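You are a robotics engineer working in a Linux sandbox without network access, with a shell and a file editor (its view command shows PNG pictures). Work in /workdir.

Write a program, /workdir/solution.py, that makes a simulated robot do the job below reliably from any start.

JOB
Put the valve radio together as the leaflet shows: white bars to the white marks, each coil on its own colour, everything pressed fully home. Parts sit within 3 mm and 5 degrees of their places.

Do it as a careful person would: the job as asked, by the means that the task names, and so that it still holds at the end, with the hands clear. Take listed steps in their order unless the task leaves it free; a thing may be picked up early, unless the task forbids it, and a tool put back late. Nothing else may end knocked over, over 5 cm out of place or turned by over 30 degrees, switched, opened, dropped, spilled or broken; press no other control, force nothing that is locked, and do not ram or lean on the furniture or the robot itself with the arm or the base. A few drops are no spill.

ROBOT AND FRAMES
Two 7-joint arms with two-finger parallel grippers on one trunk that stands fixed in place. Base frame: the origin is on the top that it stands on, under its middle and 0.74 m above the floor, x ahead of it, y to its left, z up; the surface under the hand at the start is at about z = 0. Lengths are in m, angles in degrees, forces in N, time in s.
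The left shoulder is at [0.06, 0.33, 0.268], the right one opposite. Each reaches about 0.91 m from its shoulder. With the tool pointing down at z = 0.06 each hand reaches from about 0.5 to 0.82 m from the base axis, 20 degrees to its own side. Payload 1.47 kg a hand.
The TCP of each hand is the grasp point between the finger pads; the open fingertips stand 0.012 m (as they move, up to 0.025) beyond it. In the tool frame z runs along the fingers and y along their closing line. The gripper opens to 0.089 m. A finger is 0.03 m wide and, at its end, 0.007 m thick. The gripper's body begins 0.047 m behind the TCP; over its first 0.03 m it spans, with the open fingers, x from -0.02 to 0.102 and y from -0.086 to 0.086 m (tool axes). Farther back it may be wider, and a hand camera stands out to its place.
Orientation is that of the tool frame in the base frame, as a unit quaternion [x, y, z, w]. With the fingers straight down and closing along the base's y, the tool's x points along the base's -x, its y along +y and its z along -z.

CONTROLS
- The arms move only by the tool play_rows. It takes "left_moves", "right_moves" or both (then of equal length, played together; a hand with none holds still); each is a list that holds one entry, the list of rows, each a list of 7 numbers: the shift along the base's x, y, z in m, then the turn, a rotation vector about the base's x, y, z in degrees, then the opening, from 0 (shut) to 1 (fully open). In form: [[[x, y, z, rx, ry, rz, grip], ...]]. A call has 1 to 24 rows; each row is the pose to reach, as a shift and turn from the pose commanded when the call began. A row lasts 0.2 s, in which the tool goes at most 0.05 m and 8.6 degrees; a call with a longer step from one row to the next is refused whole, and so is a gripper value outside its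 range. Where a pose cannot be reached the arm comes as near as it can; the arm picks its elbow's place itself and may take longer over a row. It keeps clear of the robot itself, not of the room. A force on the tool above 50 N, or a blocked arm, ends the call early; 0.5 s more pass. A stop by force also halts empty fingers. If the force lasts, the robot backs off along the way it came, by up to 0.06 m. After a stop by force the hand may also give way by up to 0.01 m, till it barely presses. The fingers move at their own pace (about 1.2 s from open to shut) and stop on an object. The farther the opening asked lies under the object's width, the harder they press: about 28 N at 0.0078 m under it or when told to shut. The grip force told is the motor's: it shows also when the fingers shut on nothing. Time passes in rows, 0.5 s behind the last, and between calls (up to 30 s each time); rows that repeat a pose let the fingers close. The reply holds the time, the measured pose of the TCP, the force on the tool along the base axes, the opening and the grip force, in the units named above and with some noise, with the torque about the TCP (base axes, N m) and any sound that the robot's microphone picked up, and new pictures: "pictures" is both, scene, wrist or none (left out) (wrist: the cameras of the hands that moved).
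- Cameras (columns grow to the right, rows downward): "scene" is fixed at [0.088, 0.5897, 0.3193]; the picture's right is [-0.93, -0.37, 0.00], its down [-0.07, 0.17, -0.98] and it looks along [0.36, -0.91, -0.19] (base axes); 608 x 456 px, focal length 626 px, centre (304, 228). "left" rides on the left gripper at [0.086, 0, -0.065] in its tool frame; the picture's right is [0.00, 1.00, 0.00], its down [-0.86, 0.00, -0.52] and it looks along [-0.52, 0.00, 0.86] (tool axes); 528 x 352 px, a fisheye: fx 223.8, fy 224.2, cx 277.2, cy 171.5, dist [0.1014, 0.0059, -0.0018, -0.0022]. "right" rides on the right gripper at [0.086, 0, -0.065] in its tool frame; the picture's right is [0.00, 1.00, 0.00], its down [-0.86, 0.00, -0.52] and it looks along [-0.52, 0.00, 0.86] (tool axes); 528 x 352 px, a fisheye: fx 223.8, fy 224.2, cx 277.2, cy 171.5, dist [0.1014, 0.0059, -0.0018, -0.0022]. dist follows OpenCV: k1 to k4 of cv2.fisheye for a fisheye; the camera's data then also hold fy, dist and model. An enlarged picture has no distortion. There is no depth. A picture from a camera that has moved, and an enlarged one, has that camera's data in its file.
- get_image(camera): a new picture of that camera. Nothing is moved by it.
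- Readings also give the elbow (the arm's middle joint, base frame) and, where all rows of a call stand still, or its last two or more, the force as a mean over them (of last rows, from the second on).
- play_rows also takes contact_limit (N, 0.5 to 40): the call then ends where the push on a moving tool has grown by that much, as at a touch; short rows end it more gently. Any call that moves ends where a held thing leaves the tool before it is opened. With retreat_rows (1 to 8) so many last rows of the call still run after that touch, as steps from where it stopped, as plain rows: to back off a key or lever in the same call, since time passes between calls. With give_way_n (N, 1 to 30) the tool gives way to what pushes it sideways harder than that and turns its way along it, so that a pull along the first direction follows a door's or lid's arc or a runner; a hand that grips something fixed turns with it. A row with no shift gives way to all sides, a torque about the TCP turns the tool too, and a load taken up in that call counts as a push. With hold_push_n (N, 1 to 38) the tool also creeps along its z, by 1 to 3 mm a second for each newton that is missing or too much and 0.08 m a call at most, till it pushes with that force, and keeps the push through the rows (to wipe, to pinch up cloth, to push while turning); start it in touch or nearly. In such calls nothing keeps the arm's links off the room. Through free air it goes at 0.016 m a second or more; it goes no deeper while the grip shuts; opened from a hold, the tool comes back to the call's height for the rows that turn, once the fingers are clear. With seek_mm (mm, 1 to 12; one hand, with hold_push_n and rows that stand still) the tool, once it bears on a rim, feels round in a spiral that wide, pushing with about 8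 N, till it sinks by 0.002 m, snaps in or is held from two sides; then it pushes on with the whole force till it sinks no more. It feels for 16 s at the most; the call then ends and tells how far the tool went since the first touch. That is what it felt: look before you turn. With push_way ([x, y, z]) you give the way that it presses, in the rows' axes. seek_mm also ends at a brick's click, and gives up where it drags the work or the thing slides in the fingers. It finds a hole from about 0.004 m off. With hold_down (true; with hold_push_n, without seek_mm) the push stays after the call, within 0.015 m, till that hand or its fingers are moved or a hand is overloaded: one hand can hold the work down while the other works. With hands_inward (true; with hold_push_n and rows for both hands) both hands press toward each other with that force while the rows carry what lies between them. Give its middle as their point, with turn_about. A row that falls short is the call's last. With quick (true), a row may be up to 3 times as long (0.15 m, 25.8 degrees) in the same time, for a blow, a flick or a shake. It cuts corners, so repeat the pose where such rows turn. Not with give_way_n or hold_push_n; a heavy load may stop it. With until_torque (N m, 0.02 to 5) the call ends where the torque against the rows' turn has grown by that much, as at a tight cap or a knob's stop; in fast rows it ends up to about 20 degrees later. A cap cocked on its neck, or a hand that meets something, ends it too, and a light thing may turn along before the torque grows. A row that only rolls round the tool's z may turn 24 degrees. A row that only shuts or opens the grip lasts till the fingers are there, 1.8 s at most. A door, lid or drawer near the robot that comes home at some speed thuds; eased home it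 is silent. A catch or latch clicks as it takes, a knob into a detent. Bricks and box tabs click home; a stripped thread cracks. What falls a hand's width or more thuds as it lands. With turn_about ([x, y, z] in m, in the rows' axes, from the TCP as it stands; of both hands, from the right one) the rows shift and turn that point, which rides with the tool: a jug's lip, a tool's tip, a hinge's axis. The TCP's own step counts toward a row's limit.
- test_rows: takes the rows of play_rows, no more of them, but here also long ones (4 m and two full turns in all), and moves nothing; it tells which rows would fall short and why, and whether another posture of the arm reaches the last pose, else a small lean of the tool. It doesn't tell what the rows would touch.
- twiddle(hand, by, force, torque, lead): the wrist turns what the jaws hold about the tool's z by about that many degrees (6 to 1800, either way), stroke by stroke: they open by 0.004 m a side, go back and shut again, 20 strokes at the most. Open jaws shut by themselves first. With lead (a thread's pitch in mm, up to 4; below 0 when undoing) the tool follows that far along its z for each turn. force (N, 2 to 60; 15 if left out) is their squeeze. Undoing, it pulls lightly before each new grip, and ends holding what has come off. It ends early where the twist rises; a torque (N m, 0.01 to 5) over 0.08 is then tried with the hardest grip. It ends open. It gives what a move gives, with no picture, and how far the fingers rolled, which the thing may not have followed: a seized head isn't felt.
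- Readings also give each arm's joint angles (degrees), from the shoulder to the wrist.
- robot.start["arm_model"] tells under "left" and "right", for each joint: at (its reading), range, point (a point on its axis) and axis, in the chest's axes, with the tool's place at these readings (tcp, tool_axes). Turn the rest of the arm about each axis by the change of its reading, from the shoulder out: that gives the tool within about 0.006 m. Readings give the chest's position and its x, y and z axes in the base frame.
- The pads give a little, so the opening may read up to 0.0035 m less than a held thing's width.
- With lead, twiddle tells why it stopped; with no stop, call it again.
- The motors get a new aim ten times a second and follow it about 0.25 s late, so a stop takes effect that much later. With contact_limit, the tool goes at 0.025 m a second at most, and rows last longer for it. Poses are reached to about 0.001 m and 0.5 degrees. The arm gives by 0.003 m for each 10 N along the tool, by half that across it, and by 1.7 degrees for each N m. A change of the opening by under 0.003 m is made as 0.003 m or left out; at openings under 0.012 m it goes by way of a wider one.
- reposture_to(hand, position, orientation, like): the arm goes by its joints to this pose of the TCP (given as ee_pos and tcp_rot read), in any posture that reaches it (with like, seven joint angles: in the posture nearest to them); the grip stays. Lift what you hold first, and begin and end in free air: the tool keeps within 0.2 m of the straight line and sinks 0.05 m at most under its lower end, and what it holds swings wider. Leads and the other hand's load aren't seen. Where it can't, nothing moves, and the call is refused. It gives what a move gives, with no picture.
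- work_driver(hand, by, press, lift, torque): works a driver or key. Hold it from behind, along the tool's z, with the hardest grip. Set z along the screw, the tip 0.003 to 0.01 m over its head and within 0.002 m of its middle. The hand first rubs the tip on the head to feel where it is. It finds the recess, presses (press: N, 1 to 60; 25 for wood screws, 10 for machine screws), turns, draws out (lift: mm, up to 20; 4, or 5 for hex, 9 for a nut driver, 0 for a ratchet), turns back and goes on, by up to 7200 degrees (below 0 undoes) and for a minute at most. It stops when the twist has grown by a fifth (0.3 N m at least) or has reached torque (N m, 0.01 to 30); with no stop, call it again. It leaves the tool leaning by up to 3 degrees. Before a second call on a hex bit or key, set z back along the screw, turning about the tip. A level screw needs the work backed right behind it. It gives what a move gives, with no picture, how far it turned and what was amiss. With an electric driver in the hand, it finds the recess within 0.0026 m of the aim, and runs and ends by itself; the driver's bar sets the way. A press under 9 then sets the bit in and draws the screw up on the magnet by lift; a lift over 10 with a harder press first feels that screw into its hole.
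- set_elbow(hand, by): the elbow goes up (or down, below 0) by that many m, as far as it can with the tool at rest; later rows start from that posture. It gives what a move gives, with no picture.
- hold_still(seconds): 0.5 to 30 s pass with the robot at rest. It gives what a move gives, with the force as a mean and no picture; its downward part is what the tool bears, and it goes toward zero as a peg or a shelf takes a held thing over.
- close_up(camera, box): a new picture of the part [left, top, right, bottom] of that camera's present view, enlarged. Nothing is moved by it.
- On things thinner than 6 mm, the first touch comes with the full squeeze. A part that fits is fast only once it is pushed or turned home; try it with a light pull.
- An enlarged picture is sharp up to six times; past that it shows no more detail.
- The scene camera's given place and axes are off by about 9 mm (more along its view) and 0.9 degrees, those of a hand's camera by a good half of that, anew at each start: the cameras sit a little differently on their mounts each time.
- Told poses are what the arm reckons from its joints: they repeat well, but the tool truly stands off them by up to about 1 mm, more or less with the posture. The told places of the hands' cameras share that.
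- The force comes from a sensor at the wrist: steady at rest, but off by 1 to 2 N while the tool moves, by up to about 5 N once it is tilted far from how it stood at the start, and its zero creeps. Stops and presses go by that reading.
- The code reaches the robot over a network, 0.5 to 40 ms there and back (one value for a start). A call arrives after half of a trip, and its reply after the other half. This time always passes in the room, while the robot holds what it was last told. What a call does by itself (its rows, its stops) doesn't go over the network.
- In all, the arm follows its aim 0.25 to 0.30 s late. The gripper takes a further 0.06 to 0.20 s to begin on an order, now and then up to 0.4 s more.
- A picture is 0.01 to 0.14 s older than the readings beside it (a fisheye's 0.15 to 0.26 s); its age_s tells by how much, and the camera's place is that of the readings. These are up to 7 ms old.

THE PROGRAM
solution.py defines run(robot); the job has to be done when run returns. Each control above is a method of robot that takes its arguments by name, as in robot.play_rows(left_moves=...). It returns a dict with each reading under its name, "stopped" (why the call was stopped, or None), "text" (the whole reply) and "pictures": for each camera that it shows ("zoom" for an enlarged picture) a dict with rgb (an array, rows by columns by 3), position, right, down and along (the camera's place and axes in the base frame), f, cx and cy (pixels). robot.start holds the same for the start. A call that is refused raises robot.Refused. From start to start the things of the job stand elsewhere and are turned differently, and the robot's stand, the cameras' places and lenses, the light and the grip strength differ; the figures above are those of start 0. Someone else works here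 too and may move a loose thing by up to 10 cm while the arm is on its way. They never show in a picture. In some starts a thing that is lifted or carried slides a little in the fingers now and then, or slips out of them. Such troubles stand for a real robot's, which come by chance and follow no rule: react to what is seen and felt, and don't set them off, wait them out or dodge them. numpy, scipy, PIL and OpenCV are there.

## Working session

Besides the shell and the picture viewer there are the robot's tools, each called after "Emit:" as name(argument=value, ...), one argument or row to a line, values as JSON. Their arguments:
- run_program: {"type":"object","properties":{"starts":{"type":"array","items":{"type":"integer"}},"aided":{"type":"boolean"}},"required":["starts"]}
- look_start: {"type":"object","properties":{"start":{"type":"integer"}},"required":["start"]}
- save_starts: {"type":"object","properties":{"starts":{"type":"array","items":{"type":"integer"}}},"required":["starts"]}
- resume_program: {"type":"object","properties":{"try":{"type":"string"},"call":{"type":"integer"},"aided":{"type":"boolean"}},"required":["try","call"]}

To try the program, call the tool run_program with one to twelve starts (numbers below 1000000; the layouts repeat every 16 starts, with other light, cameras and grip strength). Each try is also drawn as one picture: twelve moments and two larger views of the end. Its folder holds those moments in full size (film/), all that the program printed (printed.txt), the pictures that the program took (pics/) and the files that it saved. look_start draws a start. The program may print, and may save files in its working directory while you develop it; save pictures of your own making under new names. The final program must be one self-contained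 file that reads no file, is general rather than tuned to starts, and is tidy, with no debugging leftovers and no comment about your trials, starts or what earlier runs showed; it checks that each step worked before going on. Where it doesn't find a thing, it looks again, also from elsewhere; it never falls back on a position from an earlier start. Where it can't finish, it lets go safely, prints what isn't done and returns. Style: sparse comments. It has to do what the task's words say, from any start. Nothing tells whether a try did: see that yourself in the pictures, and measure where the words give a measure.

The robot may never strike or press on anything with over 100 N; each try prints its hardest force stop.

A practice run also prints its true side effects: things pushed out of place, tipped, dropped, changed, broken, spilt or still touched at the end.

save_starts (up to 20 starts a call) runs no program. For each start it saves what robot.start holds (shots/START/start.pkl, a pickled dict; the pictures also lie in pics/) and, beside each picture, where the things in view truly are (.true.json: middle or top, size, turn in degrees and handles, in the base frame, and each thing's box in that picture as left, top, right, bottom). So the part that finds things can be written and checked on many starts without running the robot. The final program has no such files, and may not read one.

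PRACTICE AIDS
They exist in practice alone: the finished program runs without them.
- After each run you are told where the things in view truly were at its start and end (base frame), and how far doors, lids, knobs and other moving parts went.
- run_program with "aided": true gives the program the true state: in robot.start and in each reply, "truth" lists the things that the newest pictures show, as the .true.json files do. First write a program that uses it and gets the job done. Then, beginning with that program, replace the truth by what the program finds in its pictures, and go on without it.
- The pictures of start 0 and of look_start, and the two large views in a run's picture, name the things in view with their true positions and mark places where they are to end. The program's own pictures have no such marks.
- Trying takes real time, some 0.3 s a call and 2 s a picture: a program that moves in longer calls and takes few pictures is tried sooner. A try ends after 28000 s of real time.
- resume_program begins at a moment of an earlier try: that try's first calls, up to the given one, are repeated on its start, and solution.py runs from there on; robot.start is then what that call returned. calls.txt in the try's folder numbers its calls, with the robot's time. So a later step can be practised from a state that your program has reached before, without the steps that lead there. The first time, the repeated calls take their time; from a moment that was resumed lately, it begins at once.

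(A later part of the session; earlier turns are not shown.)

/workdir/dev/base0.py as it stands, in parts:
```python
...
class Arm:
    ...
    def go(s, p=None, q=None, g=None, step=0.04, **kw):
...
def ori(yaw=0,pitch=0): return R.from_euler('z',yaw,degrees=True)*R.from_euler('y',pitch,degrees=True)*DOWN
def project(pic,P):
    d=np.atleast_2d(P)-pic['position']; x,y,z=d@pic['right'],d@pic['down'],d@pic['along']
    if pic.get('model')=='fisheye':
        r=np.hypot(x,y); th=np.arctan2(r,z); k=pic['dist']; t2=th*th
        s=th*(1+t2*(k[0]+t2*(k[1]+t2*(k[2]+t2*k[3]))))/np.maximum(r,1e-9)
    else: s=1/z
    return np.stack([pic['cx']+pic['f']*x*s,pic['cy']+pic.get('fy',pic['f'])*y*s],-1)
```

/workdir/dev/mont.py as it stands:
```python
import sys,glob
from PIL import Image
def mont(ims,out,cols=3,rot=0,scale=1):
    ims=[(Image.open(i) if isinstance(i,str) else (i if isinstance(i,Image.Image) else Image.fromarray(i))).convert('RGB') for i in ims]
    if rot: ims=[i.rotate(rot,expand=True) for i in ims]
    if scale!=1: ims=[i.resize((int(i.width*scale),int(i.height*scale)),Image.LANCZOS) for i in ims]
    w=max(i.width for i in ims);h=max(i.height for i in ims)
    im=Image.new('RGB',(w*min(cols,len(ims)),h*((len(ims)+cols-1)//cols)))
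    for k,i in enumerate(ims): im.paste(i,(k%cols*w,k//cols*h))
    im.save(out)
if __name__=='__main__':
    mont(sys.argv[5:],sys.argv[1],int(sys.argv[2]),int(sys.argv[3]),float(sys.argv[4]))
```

Emit:
run_program(
  starts=[14],
  aided=true,
)

```text
start 14: the program ran to its end; ended at 3 s after 21 calls; force stops 0; side effects: none; picture: runs/004_start14/film.png
truly, at the start (base frame, m): radio chassis middle [0.273, -0.215, 0.028], turned -90.0 degrees; small valve middle [0.107, -0.439, 0.055], turned 121.0 degrees; small valve middle [0.172, -0.547, 0.055], turned 121.0 degrees; small valve middle [0.203, -0.598, 0.055], turned 121.0 degrees; big valve middle [0.139, -0.492, 0.068], turned 121.0 degrees; red coil middle [0.086, -0.524, 0.042], turned 121.0 degrees; green coil middle [0.15, -0.63, 0.042], turned 121.0 degrees; screening can middle [0.306, -0.451, 0.037], turned 67.0 degrees; screening can middle [0.325, -0.598, 0.037], turned 68.0 degrees; brown crystal middle [0.119, -0.579, 0.03], turned 121.0 degrees; yellow voltage plug middle [0.054, -0.471, 0.025], turned 121.0 degrees; small cream knob middle [0.401, -0.348, 0.01], turned 101.0 degrees; big black knob middle [0.374, -0.471, 0.01], turned 82.0 degrees; small cream knob middle [0.38, -0.41, 0.01], turned 117.0 degrees; green contact board middle [0.36, 0.05, 0.021], turned -90.0 degrees; board rest middle [0.36, 0.05, 0.007], turned -90.0 degrees
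truly, at the end (base frame, m): radio chassis middle [0.273, -0.215, 0.028], turned -90.0 degrees; small valve middle [0.107, -0.439, 0.055], turned 121.0 degrees; small valve middle [0.172, -0.547, 0.055], turned 121.0 degrees; small valve middle [0.203, -0.598, 0.055], turned 121.0 degrees; big valve middle [0.139, -0.492, 0.068], turned 121.0 degrees; red coil middle [0.086, -0.524, 0.042], turned 121.0 degrees; green coil middle [0.15, -0.63, 0.042], turned 121.0 degrees; screening can middle [0.306, -0.451, 0.037], turned 67.0 degrees; screening can middle [0.325, -0.598, 0.037], turned 68.0 degrees; brown crystal middle [0.119, -0.579, 0.03], turned 121.0 degrees; yellow voltage plug middle [0.054, -0.471, 0.025], turned 121.0 degrees; small cream knob middle [0.401, -0.348, 0.01], turned 101.0 degrees; big black knob middle [0.374, -0.471, 0.01], turned 82.0 degrees; small cream knob middle [0.38, -0.41, 0.01], turned 117.0 degrees; blue spacer middle [0.323, 0.275, 0.015], turned 90.0 degrees; black thumb nut middle [0.383, 0.275, 0.008], turned 90.0 degrees
```

```bash
cd /workdir; D=$(ls -d runs/* | tail -1); cat $D/log.txt
```

```text
v1 31 [ 0.107 -0.439  0.09 ] 0.2 ['stopped', 'right hand would fall short', 'truth', 'pictures'] right hand would fall short: row 1, 2, 3 (row 1: the arm would meet the robot's body; short by 0.034 m and 2.0 degrees; no clear posture reaches the last pose from here)
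v1 121 [ 0.107 -0.439  0.09 ] 0.3 ['stopped', 'right hand would fall short', 'truth', 'pictures'] right hand would fall short: row 1, 2, 3 (row 1: the arm would meet the robot's body; short by 0.028 m and 8.0 degrees; another posture of the arm reaches the last pose)
v1 211 [ 0.107 -0.439  0.09 ] 0.5 ['stopped', 'right hand would fall short', 'truth', 'pictures'] right hand would fall short: row 1, 2, 3 (row 1: the arm would meet the robot's body; short by 0.009 m and 4.0 degrees; no clear posture reaches the last pose from here)
v1 -59 [ 0.107 -0.439  0.09 ] 0.2 ['stopped', 'right hand would fall short', 'truth', 'pictures'] right hand would fall short: row 1, 2, 3 (row 1: the arm would meet the robot's body; short by 0.02 m and 3.0 degrees; no clear posture reaches the last pose from here; it does with the tool turned by [26.0, 15.0, 0.0] degrees about the base axes)
big 31 [ 0.139 -0.492  0.11 ] 0.1 ['stopped', 'every row is in reach', 'truth', 'pictures'] every row is in reach
big 121 [ 0.139 -0.492  0.11 ] 0.1 ['stopped', 'every row is in reach', 'truth', 'pictures'] every row is in reach
big 211 [ 0.139 -0.492  0.11 ] 0.1 ['stopped', 'every row is in reach', 'truth', 'pictures'] every row is in reach
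big -59 [ 0.139 -0.492  0.11 ] 0.1 ['stopped', 'every row is in reach', 'truth', 'pictures'] every row is in reach
plug 31 [ 0.054 -0.471  0.05 ] 0.2 ['stopped', 'right hand would fall short', 'truth', 'pictures'] right hand would fall short: row 3 (row 3: the arm would meet the robot's body; short by 0.082 m and 0.0 degrees; another posture of the arm reaches the last pose)
plug 121 [ 0.054 -0.471  0.05 ] 0.3 ['stopped', 'right hand would fall short', 'truth', 'pictures'] right hand would fall short: row 3 (row 3: joint 2, 4 at its end (1 is at the shoulder); short by 0.048 m and 0.0 degrees; another posture of the arm reaches the last pose)
plug 211 [ 0.054 -0.471  0.05 ] 0.5 ['stopped', 'right hand would fall short', 'truth', 'pictures'] right hand would fall short: row 2, 3 (row 2: the arm would meet the robot's body; short by 0.0 m and 46.0 degrees; another posture of the arm reaches the last pose)
plug -59 [ 0.054 -0.471  0.05 ] 0.2 ['stopped', 'right hand would fall short', 'truth', 'pictures'] right hand would fall short: row 2, 3 (row 2: the arm would meet the robot's body; short by 0.0 m and 4.0 degrees; no clear posture reaches the last pose from here; it does with the tool turned by [13.0, 8.0, 0.0] degrees about the base axes)
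red 31 [ 0.086 -0.524  0.07 ] 0.1 ['stopped', 'every row is in reach', 'truth', 'pictures'] every row is in reach
red 121 [ 0.086 -0.524  0.07 ] 0.1 ['stopped', 'every row is in reach', 'truth', 'pictures'] every row is in reach
red 211 [ 0.086 -0.524  0.07 ] 0.1 ['stopped', 'every row is in reach', 'truth', 'pictures'] every row is in reach
red -59 [ 0.086 -0.524  0.07 ] 0.3 ['stopped', 'every row is in reach', 'truth', 'pictures'] every row is in reach
xtal 31 [ 0.119 -0.579  0.055] 0.1 ['stopped', 'every row is in reach', 'truth', 'pictures'] every row is in reach
xtal 121 [ 0.119 -0.579  0.055] 0.1 ['stopped', 'every row is in reach', 'truth', 'pictures'] every row is in reach
xtal 211 [ 0.119 -0.579  0.055] 0.1 ['stopped', 'every row is in reach', 'truth', 'pictures'] every row is in reach
xtal -59 [ 0.119 -0.579  0.055] 0.1 ['stopped', 'every row is in reach', 'truth', 'pictures'] every row is in reach
```

```bash
cd /workdir; cat >> dev/base0.py <<'EOF'
S=[]
def camnow(robot,A):
    pic=dict(robot.start['pictures'][A.side]); q0=R.from_quat(robot.start[A.side+'_tcp_rot']); d=A.q*q0.inv()
    pic['position']=A.p+d.apply(pic['position']-np.array(robot.start[A.side+'_ee_pos']))
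    for k in ('right','down','along'): pic[k]=d.apply(pic[k])
    return pic
def shot(robot,A,pts,tag='',margin=4):
    uv=project(camnow(robot,A),np.array(pts,float)); lo=uv.min(0)-margin; hi=uv.max(0)+margin
    box=[int(max(0,lo[0])),int(max(0,lo[1])),int(min(528,hi[0])),int(min(352,hi[1]))]
    z=robot.close_up(camera=A.side,box=box)['pictures']['zoom']; z.update(tag=tag,side=A.side,box=box,cmd=(A.p.copy(),A.q.as_quat()),read={k:v for k,v in A.last.items() if k.startswith(A.side)}); S.append(z); return z
def full(robot,A,tag=''):
    z=robot.get_image(camera=A.side)['pictures'][A.side]; z.update(tag=tag,side=A.side,cmd=(A.p.copy(),A.q.as_quat()),read={k:v for k,v in A.last.items() if k.startswith(A.side)}); S.append(z); return z
def cube(c,h):
    h=np.broadcast_to(h,3)
    return np.array(c)+np.array([[i,j,k] for i in(-1,1) for j in(-1,1) for k in(-1,1)])*h
def still(robot,A,t=0.6): A.last=robot.hold_still(seconds=t); return A.last
EOF
cat dev/base0.py > solution.py; cat >> solution.py <<'EOF'
def run(robot):
    L=Arm(robot,'left'); A=Arm(robot,'right')
    L.go([0.35,0.3,0.35])
    C=np.array([0.323,-0.065,0.04])
    A.go([0.35,-0.1,0.25])
    for yaw,pitch,d in ((0,0,0.2),(0,25,0.2),(0,-20,0.2),(0,10,0.3),(60,10,0.22),(90,0,0.22),(90,30,0.22),(135,10,0.22),(180,10,0.2),(180,30,0.2),(270,10,0.22),(180,10,0.25),(90,10,0.25),(0,10,0.2)):
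        q=ori(yaw,pitch); cam=C-d*q.apply([-0.518,0,0.855]); p=cam-q.apply([0.086,0,-0.065])
        A.go(p,q); still(robot,A)
        shot(robot,A,cube(C,[0.085,0.135,0]),'chassis')
        if (yaw,pitch)==(0,10): full(robot,A,'chassis_full')
    B=np.array([0.311,-0.358,0.04])
    A.go([0.35,-0.3,0.25],ori(0,0))
    for yaw,pitch,d in ((0,0,0.25),(0,30,0.28),(90,0,0.27),(180,0,0.27),(180,-30,0.27),(270,-30,0.27),(270,-55,0.25)):
        q=ori(yaw,pitch); cam=B+[0,0,0.04*(pitch<-40)]-d*q.apply([-0.518,0,0.855]); p=cam-q.apply([0.086,0,-0.065])
        if pitch<-40: break
        A.go(p,q); still(robot,A)
        shot(robot,A,cube(B+[0,0,0.02],[0.055,0.12,0.05]),'block')
        if pitch<0:
            for P,h in (([0.346,-0.267,0.06],[0.02,0.02,0.045]),([0.344,-0.329,0.075],[0.02,0.02,0.057]),([0.282,-0.326,0.05],[0.02,0.02,0.03]),([0.284,-0.264,0.03],0.02),([0.279,-0.39,0.035],0.02),([0.415,-0.368,0.037],[0.025,0.025,0.04])):
                shot(robot,A,cube(P,h),'part')
    pickle.dump(S,open('S.pkl','wb'))
EOF
```

```text
(no output)
```

Emit:
run_program(
  starts=[0],
  aided=true,
)

```text
start 0: the program ran to its end; ended at 74 s after 77 calls; force stops 0; side effects: none; picture: runs/005_start0/film.png
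truly, at the start (base frame, m): radio chassis middle [0.323, -0.065, 0.028], turned -90.0 degrees; small valve middle [0.346, -0.267, 0.055], turned 88.0 degrees; small valve middle [0.341, -0.392, 0.055], turned 88.0 degrees; small valve middle [0.339, -0.452, 0.055], turned 88.0 degrees; big valve middle [0.344, -0.329, 0.068], turned 88.0 degrees; red coil middle [0.282, -0.326, 0.042], turned 88.0 degrees; green coil middle [0.277, -0.45, 0.042], turned 88.0 degrees; screening can middle [0.415, -0.368, 0.037], turned 90.0 degrees; screening can middle [0.497, -0.447, 0.037], turned 92.0 degrees; brown crystal middle [0.279, -0.39, 0.03], turned 88.0 degrees; yellow voltage plug middle [0.284, -0.264, 0.025], turned 88.0 degrees; small cream knob middle [0.414, -0.236, 0.01], turned 113.0 degrees; big black knob middle [0.41, -0.302, 0.01], turned 92.0 degrees; small cream knob middle [0.461, -0.205, 0.01], turned 63.0 degrees; leaflet middle [0.604, -0.177, 0.133], turned -86.0 degrees; teal cell middle [0.316, 0.158, 0.038], turned 10.0 degrees
truly, at the end (base frame, m): radio chassis middle [0.323, -0.065, 0.028], turned -90.0 degrees; small valve middle [0.346, -0.267, 0.055], turned 88.0 degrees; small valve middle [0.341, -0.392, 0.055], turned 88.0 degrees; small valve middle [0.339, -0.452, 0.055], turned 88.0 degrees; big valve middle [0.344, -0.329, 0.068], turned 88.0 degrees; red coil middle [0.282, -0.326, 0.042], turned 88.0 degrees; green coil middle [0.277, -0.45, 0.042], turned 88.0 degrees; screening can middle [0.415, -0.368, 0.037], turned 90.0 degrees; screening can middle [0.497, -0.447, 0.037], turned 92.0 degrees; brown crystal middle [0.279, -0.39, 0.03], turned 88.0 degrees; yellow voltage plug middle [0.284, -0.264, 0.025], turned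 88.0 degrees; small cream knob middle [0.414, -0.236, 0.01], turned 113.0 degrees; big black knob middle [0.41, -0.302, 0.01], turned 92.0 degrees; small cream knob middle [0.461, -0.205, 0.01], turned 63.0 degrees; valve block middle [0.311, -0.358, 0.01], turned -92.0 degrees; leaflet middle [0.604, -0.177, 0.133], turned -86.0 degrees
STOP time: 37.2
left_ee_pos: [0.3493, 0.2995, 0.3501]
left_tcp_rot: [0.0, 1.0, 0.0, 0.0]
left_contact_force: [0.2, -0.1, 0.0]
left_ft_torque: [0.01, 0.03, 0.0]
left_width: 0.0888
left_grip_force: 0.0
left_joint angles: [30.3, -38.3, -16.3, 128.6, -10.0, 88.6, -162.3]
left_elbow: [-0.0551, 0.4141, 0.5288]
right_ee_pos: [0.3582, -0.0598, 0.1829]
right_tcp_rot: [0.835, 0.447, 0.302, -0.109]
right_contact_force: [-0.6, 1.4, 1.1]
right_ft_torque: [-0.23, -0.01, -0.13]
right_width: 0.0888
right_grip_force: 0.1
right_joint angles: [60.3, -26.8, -29.2, 165.5, -36.7, 2.7, 9.4]
right_elbow: [0.0372, -0.422, 0.55]
right joints allow a turn about the tool's z of: [240.0, -210.0]
the right forearm leant on something, up to 97 N
chest position: [-0.0, -0.0, 0.2681]
chest axes: [[1.0, 0.0, 0.0], [0.0, 1.0, 0.0], [0.0, 0.0, 1.0]]
hardest press of base, trunk or arm so far: 85 N
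stops so far: 1
stopped in row 9 (right hand): the arm was blocked (forearm on something outside); the commanded pose is now the measured one
```

```bash
cd /workdir; D=$(ls -d runs/* | tail -1); python3 dev/mont.py v/a.png 7 180 0.55 $(ls $D/pics/*zoom*.png)
```

```text
(no output)
```

View /workdir/v/a.png

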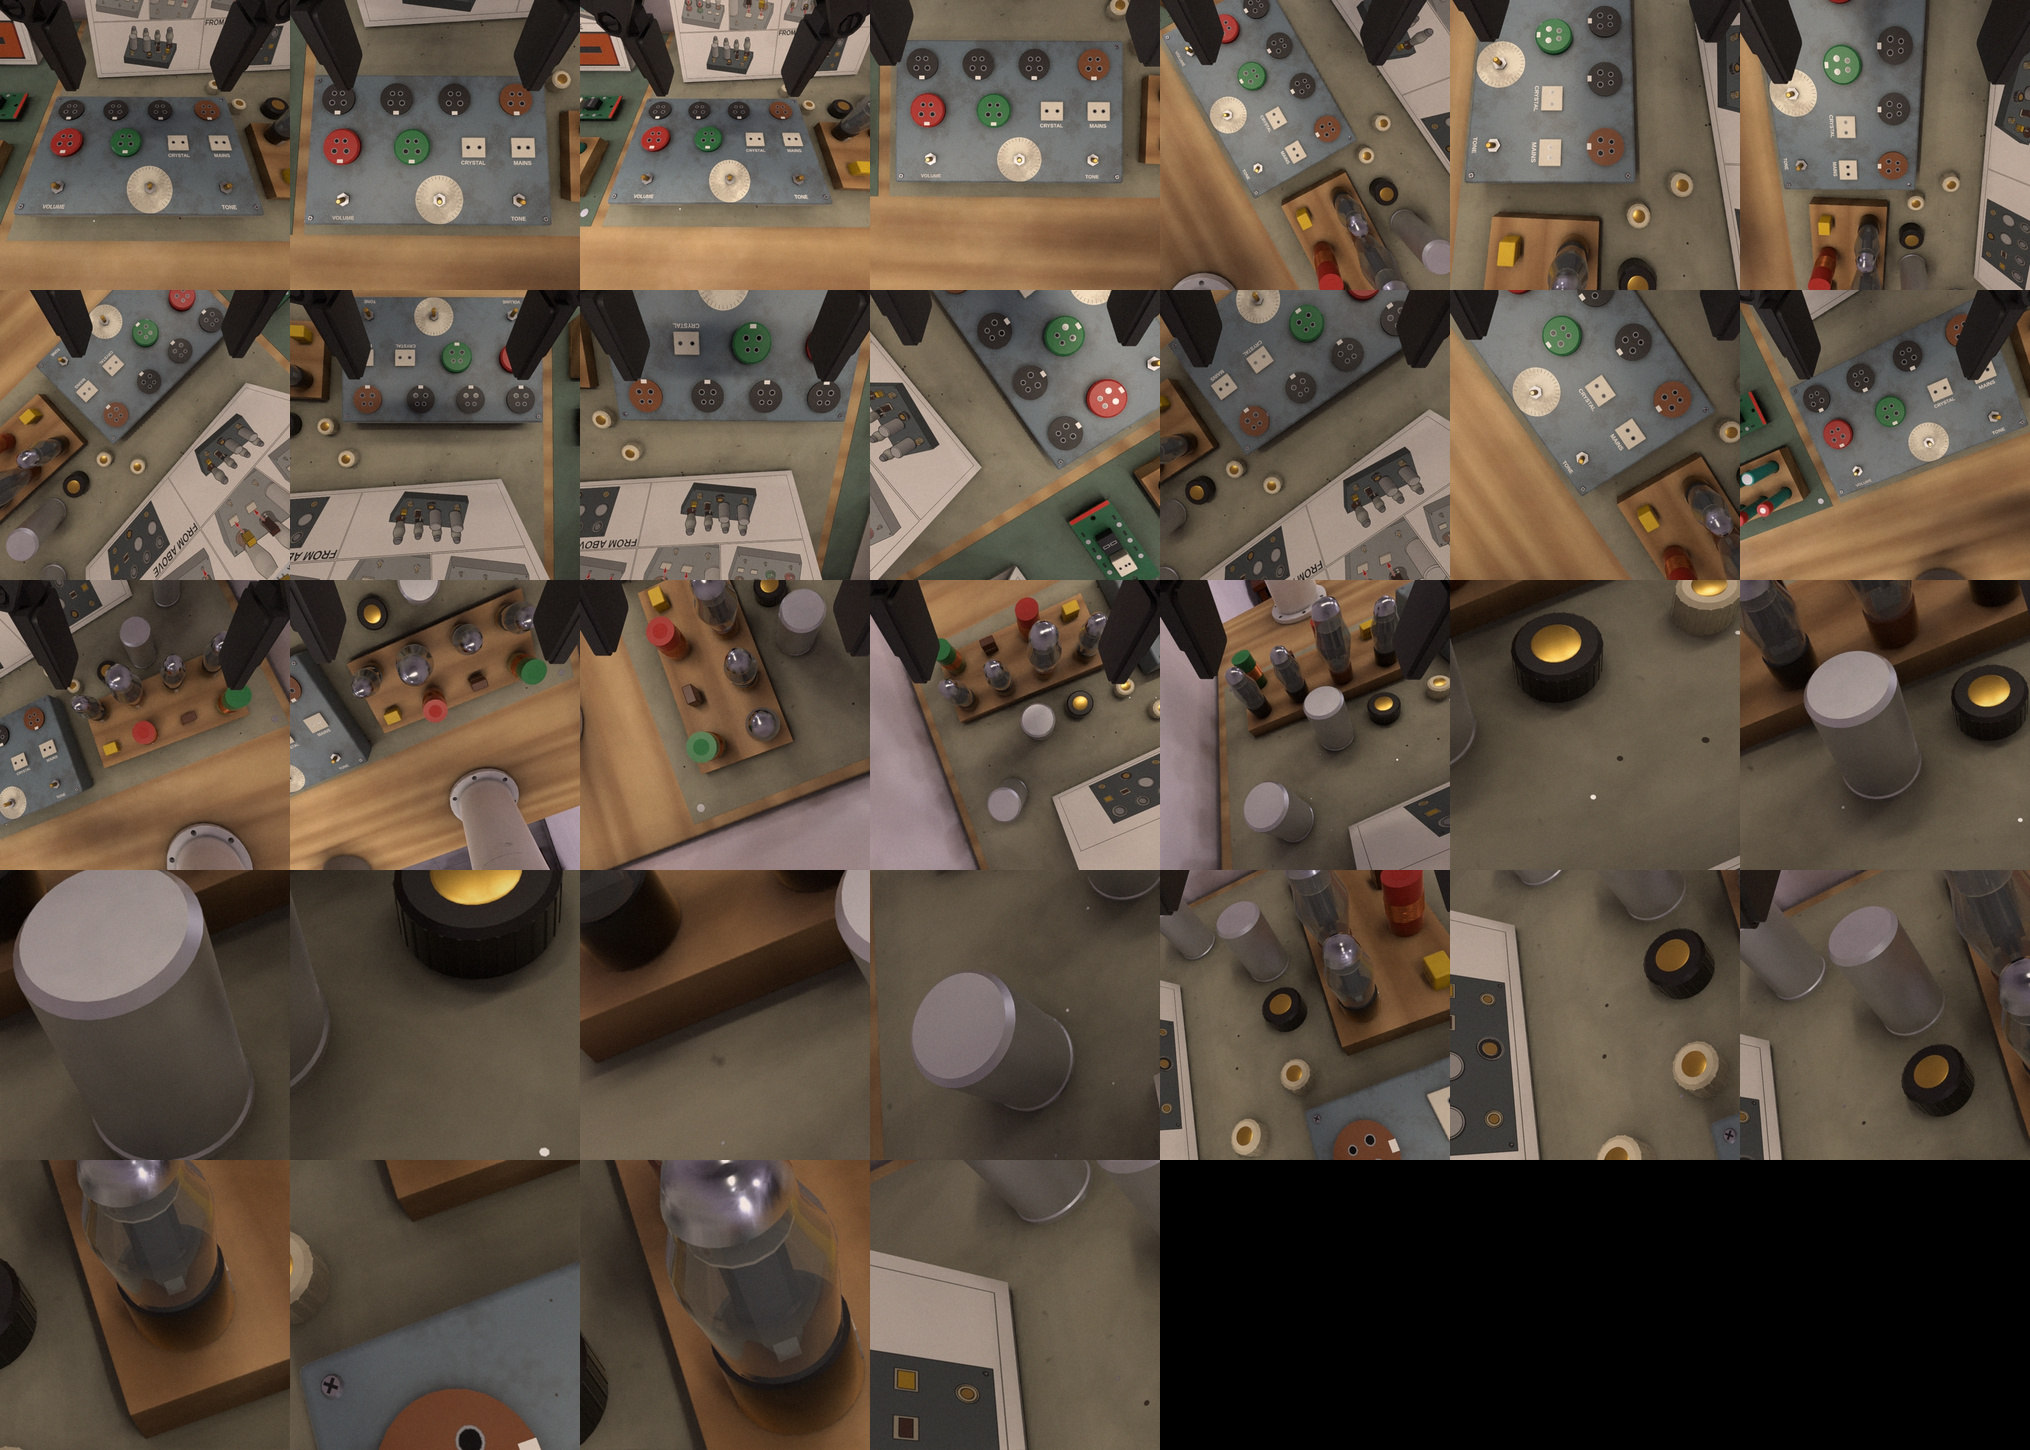

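View /workdir/runs/005_start0/film.png

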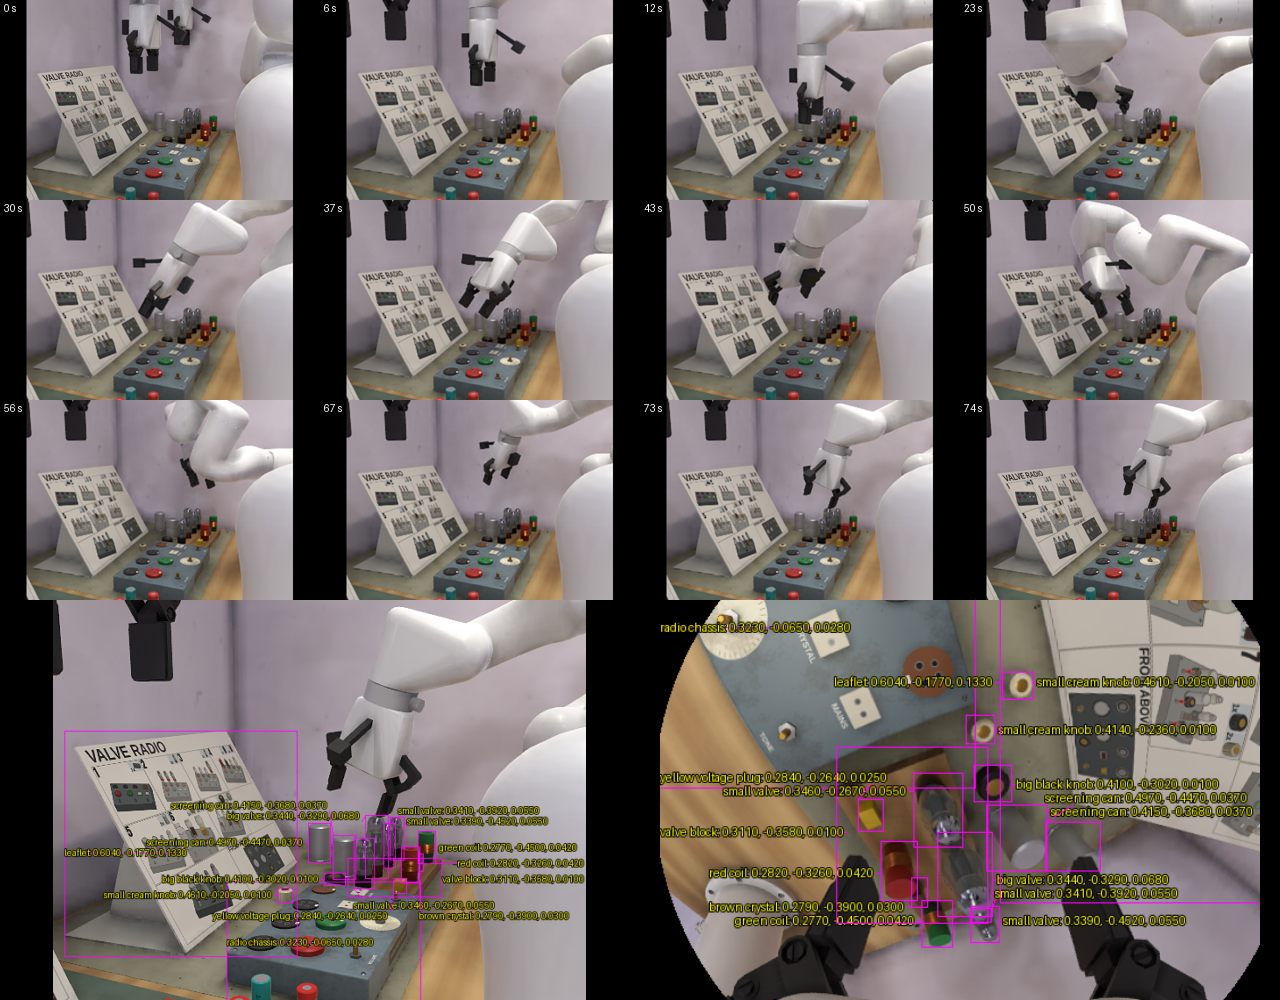

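```bash
cd /workdir; python3 dev/mont.py v/a.png 2 0 1.2 shots/{7,9,11,15}/pics/000_scene.png; for s in 7 9 11 15 13 4 2; do cat shots/$s/pics/000_scene.json; echo; done
cat > dev/kin.py <<'EOF'
import numpy as np,pickle
from scipy.spatial.transform import Rotation as R
M=pickle.load(open('/workdir/shots/0/start.pkl','rb'))['arm_model']
def fk(side,q):
    m=M[side]; Rm=np.eye(3); t=np.array([0,0,0.268]); pts=[];ax=[]
    for a,p,x,qq in zip(m['at'],m['point'],m['axis'],q):
        p=np.array(p);x=np.array(x)/np.linalg.norm(x)
        pts.append(Rm@p+t);ax.append(Rm@x)
        r=R.from_rotvec(x*np.radians(qq-a)).as_matrix()
        t=t+Rm@(p-r@p);Rm=Rm@r
    return Rm@np.array(m['tcp'])+t, Rm@np.array(m['tool_axes']).T, np.array(pts),np.array(ax)
EOF
python3 -c "
import sys;sys.path.insert(0,'dev')
from kin import *
np.set_printoptions(precision=3,suppress=True)
print(fk('right',[60.3, -26.8, -29.2, 165.5, -36.7, 2.7, 9.4])[:3])
S=pickle.load(open('runs/005_start0/S.pkl','rb'))
for z in S[:16]: print(z['read']['right_ee_pos'],z['read']['right_joint angles'],z['read']['right_elbow'],z.get('box'),z['f'])
"
```

```text
{"position": [-0.3522, 0.3236, 0.4257], "right": [-0.7254, -0.6883, 0.0], "down": [-0.223, 0.235, -0.9461], "along": [0.6512, -0.6863, -0.324], "f": 578.1, "cx": 304.0, "cy": 228.0, "age_s": 0.108}
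{"position": [-0.2651, 0.3341, 0.5035], "right": [-0.7792, -0.6268, 0.0], "down": [-0.2725, 0.3388, -0.9005], "along": [0.5644, -0.7017, -0.4348], "f": 626.4, "cx": 304.0, "cy": 228.0, "age_s": 0.103}
{"position": [-0.1088, -0.0609, 0.7873], "right": [-0.765, -0.644, 0.0], "down": [-0.5269, 0.6259, -0.575], "along": [0.3703, -0.4399, -0.8182], "f": 232.4, "cx": 304.0, "cy": 228.0, "age_s": 0.039}
{"position": [-0.09, -0.0246, 0.7817], "right": [-0.3318, -0.9434, 0.0], "down": [-0.8095, 0.2847, -0.5135], "along": [0.4844, -0.1704, -0.8581], "f": 235.0, "cx": 304.0, "cy": 228.0, "age_s": 0.05}
{"position": [-0.2457, 0.3155, 0.6248], "right": [-0.7281, -0.6855, 0.0], "down": [-0.3574, 0.3796, -0.8533], "along": [0.5849, -0.6213, -0.5214], "f": 527.5, "cx": 304.0, "cy": 228.0, "age_s": 0.032}
{"position": [0.0081, 0.293, 0.7639], "right": [-0.9497, -0.3131, 0.0], "down": [-0.2161, 0.6554, -0.7237], "along": [0.2266, -0.6873, -0.6901], "f": 563.1, "cx": 304.0, "cy": 228.0, "age_s": 0.116}
{"position": [-0.1412, 0.3376, 0.6361], "right": [-0.7611, -0.6487, 0.0], "down": [-0.3595, 0.4219, -0.8323], "along": [0.5399, -0.6335, -0.5543], "f": 626.4, "cx": 304.0, "cy": 228.0, "age_s": 0.092}
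(array([ 0.358, -0.06 ,  0.183]), array([[ 0.417,  0.813,  0.406],
       [ 0.681, -0.576,  0.453],
       [ 0.602,  0.088, -0.794]]), array([[ 0.06 , -0.33 ,  0.268],
       [ 0.06 , -0.33 ,  0.268],
       [-0.005, -0.445,  0.53 ],
       [ 0.037, -0.422,  0.55 ],
       [ 0.237, -0.23 ,  0.335],
       [ 0.237, -0.23 ,  0.335],
       [ 0.298, -0.128,  0.302]]))
[0.3153, -0.0732, 0.1694] [-43.0, -72.5, 68.0, 138.0, 62.2, 90.9, 175.3] [-0.1069, -0.108, 0.3751] [110, 79, 444, 237] 293.3
[0.3619, -0.073, 0.1679] [-74.7, -55.2, 85.4, 113.7, 53.1, 105.1, 173.0] [0.048, -0.087, 0.439] [134, 80, 419, 256] 359.1
[0.3169, -0.0729, 0.1622] [-43.2, -71.9, 69.3, 138.4, 62.9, 89.7, 175.2] [-0.105, -0.1079, 0.3769] [89, 94, 465, 217] 253.1
[0.3342, -0.0729, 0.2693] [-74.1, -51.7, 75.9, 104.3, 47.3, 121.8, 175.2] [0.048, -0.103, 0.4598] [168, 105, 385, 226] 503.7
[0.3342, -0.0729, 0.2693] [-74.1, -51.7, 75.9, 104.3, 47.3, 121.8, 175.2] [0.048, -0.103, 0.4598] None 223.8
[0.3666, -0.0783, 0.1945] [-69.4, -56.7, 88.5, 104.8, 33.3, 101.7, 126.4] [0.023, -0.0831, 0.4302] [129, 0, 399, 288] 323.1
[0.3696, -0.1014, 0.1918] [-50.8, -51.6, 78.9, 124.0, 31.8, 80.1, 99.9] [-0.041, -0.1241, 0.4579] [166, 21, 388, 260] 426.2
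[0.3695, -0.0358, 0.1893] [-68.0, -65.1, 97.6, 92.9, 18.9, 101.4, 111.1] [0.007, -0.0608, 0.385] [194, 42, 360, 297] 414.2
[0.3739, -0.0777, 0.1948] [-31.6, -44.9, 76.6, 135.1, 16.0, 56.3, 77.1] [-0.0821, -0.1831, 0.484] [137, 0, 431, 285] 304.6
[0.3687, -0.0735, 0.176] [-6.6, -34.9, 57.4, 155.6, 14.5, 25.0, 38.9] [-0.078, -0.2691, 0.5249] [121, 77, 433, 245] 319.7
[0.3319, -0.0728, 0.1688] [-1.4, -53.5, 74.8, 167.9, 17.4, 12.2, 56.9] [-0.166, -0.2743, 0.4529] [139, 82, 415, 259] 374.0
[0.3582, -0.06, 0.1829] [60.3, -26.9, -29.2, 165.6, -36.7, 2.7, 9.3] [0.0372, -0.422, 0.55] [177, 24, 377, 273] 414.7
[0.3754, -0.0657, 0.2109] [14.2, -8.3, 42.4, 131.8, -35.2, 64.7, 107.9] [0.0481, -0.297, 0.564] [149, 93, 405, 234] 413.0
[0.3586, -0.0824, 0.211] [14.1, 19.5, 32.5, 98.9, -10.3, 102.6, 173.5] [0.1881, -0.269, 0.5289] [188, 41, 365, 264] 477.6
[0.3586, -0.0687, 0.1698] [85.4, 97.4, -116.0, 114.7, 88.3, 154.1, 175.2] [0.1299, -0.0411, 0.253] [121, 77, 433, 245] 319.7
[0.3586, -0.0687, 0.1698] [85.4, 97.4, -116.0, 114.7, 88.3, 154.1, 175.2] [0.1299, -0.0411, 0.253] None 223.8
```

View /workdir/v/a.png

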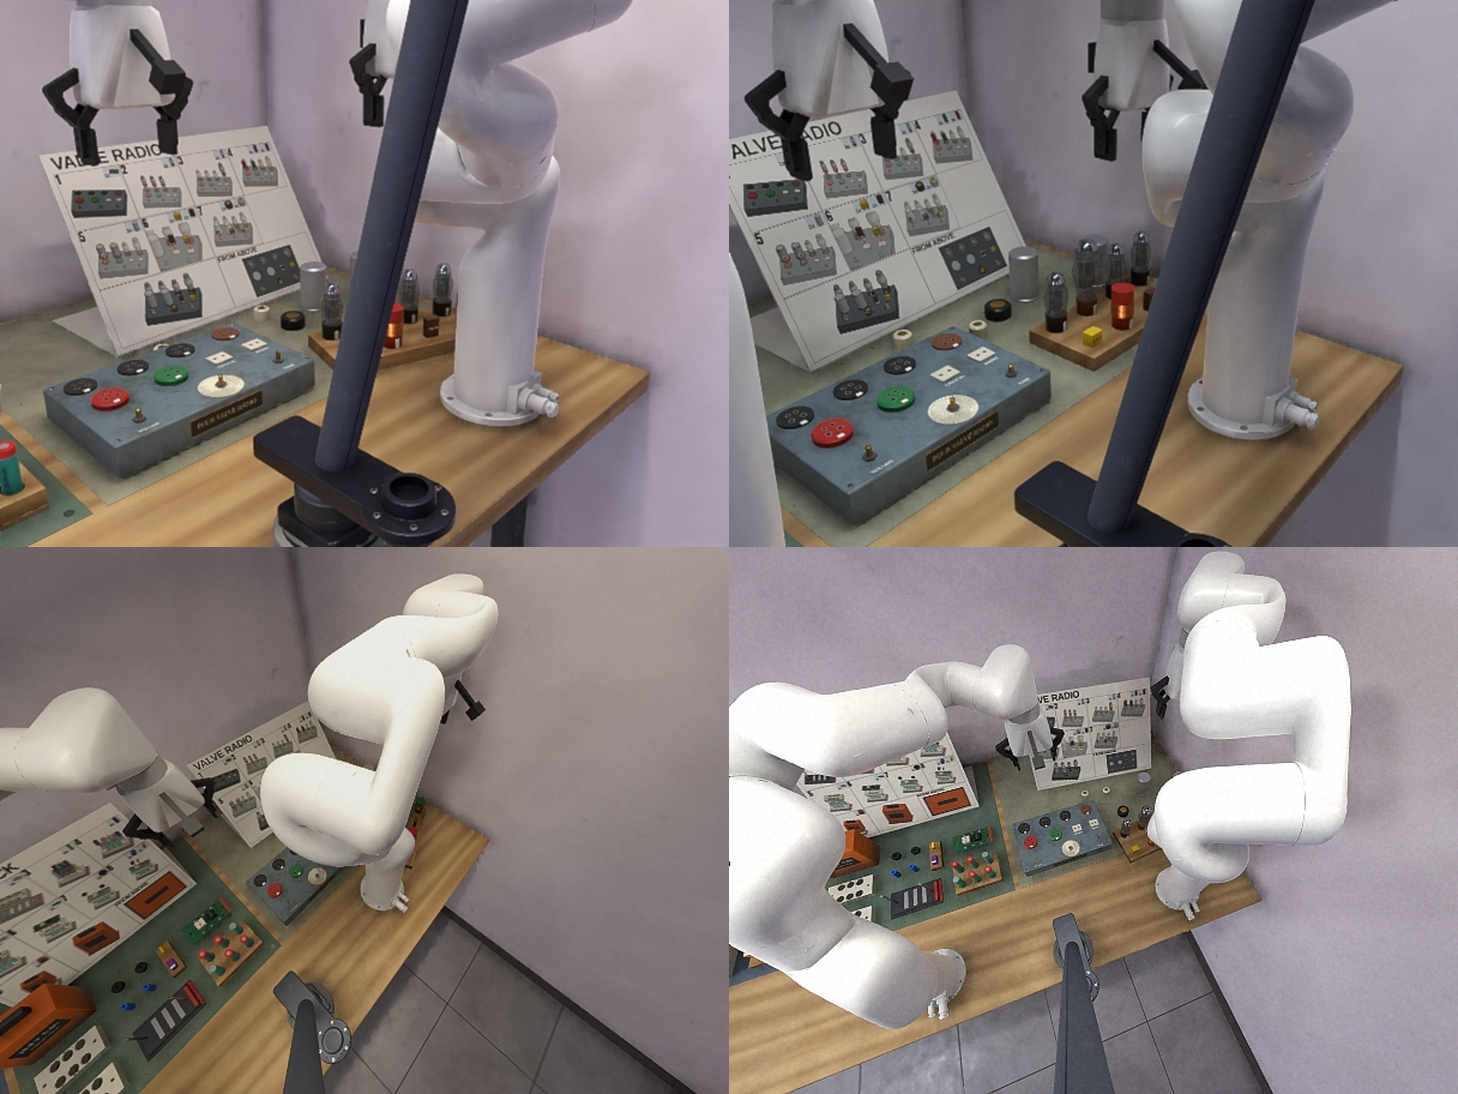

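```bash
cd /workdir; cat > dev/vis0.py <<'EOF'
import numpy as np, cv2, pickle, sys
from scipy.spatial.transform import Rotation as R
from scipy.optimize import least_squares
from PIL import Image
sys.path.insert(0,'/workdir/dev')
from mont import mont
np.set_printoptions(precision=4,suppress=True,linewidth=170)
class View:
    def __init__(s,pic,X=np.zeros(6)):
        s.pic=pic; s.rgb=pic['rgb'].astype(np.float32)
        s.R0=R.from_matrix(np.stack([pic['right'],pic['down'],pic['along']],1)).as_matrix(); s.p0=np.array(pic['position']); s.set(X)
    def set(s,X):
        s.R=s.R0@R.from_rotvec(X[3:6]).as_matrix(); s.p=s.p0+s.R0@X[:3]; return s
    def project(s,P):
        pic=s.pic; d=(np.asarray(P)-s.p)@s.R; x,y,z=d[...,0],d[...,1],d[...,2]
        if pic.get('model')=='fisheye':
            r=np.hypot(x,y); th=np.arctan2(r,z); k=pic['dist']; t2=th*th
            sc=th*(1+t2*(k[0]+t2*(k[1]+t2*(k[2]+t2*k[3]))))/np.maximum(r,1e-9)
        else: sc=1/z
        return np.stack([pic['cx']-.5+pic['f']*x*sc,pic['cy']-.5+pic.get('fy',pic['f'])*y*sc],-1)
    def sample(s,P):
        uv=s.project(P).astype(np.float32)
        return cv2.remap(s.rgb,uv[...,0],uv[...,1],cv2.INTER_CUBIC)
    def ortho(s,c,hx,hy,res):
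        x=np.arange(hx,-hx-res/2,-res); y=np.arange(hy,-hy-res/2,-res)
        P=np.stack(np.broadcast_arrays(c[0]+x[:,None],c[1]+y[None],c[2]),-1)
        return s.sample(P),P
def u8(a): return np.clip(a,0,255).astype(np.uint8)
def ring(v,c,r0,r1,res=0.0002,it=6):
    c=np.array(c,float)
    for _ in range(it):
        im,P=v.ortho(c,r1+0.001,r1+0.001,res); im=cv2.GaussianBlur(im,(0,0),1.0)
        gx=-np.gradient(im,axis=0); gy=-np.gradient(im,axis=1)
        d=P[...,:2]-c[:2]; r=np.hypot(d[...,0],d[...,1]); w=np.clip((r1-r)/0.0006,0,1)*np.clip((r-r0)/0.0006,0,1)
        a=(gy*gy).sum(-1)*w; b=-(gx*gy).sum(-1)*w; e=(gx*gx).sum(-1)*w
        A=np.array([[a.sum(),b.sum()],[b.sum(),e.sum()]])+1e-6*np.eye(2)
        st=np.linalg.solve(A,[(a*d[...,0]+b*d[...,1]).sum(),(b*d[...,0]+e*d[...,1]).sum()])
        c[:2]+=st
        tang=((a*d[...,0]**2+2*b*d[...,0]*d[...,1]+e*d[...,1]**2)/np.maximum(r,1e-5)**2).sum()/np.trace(A)
    return c,tang if np.trace(A)>1 else 1
EOF
python3 - <<'EOF'
import sys;sys.path.insert(0,'dev')
from vis0 import *
S=[z for z in pickle.load(open('runs/005_start0/S.pkl','rb')) if z['tag']=='chassis']
ims=[u8(View(S[i]).ortho([0.323,-0.065,0.043],0.1,0.15,0.0003)[0]) for i in (3,0,5,8)]
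mont(ims,'v/a.png',2)
EOF
```

```text
(no output)
```

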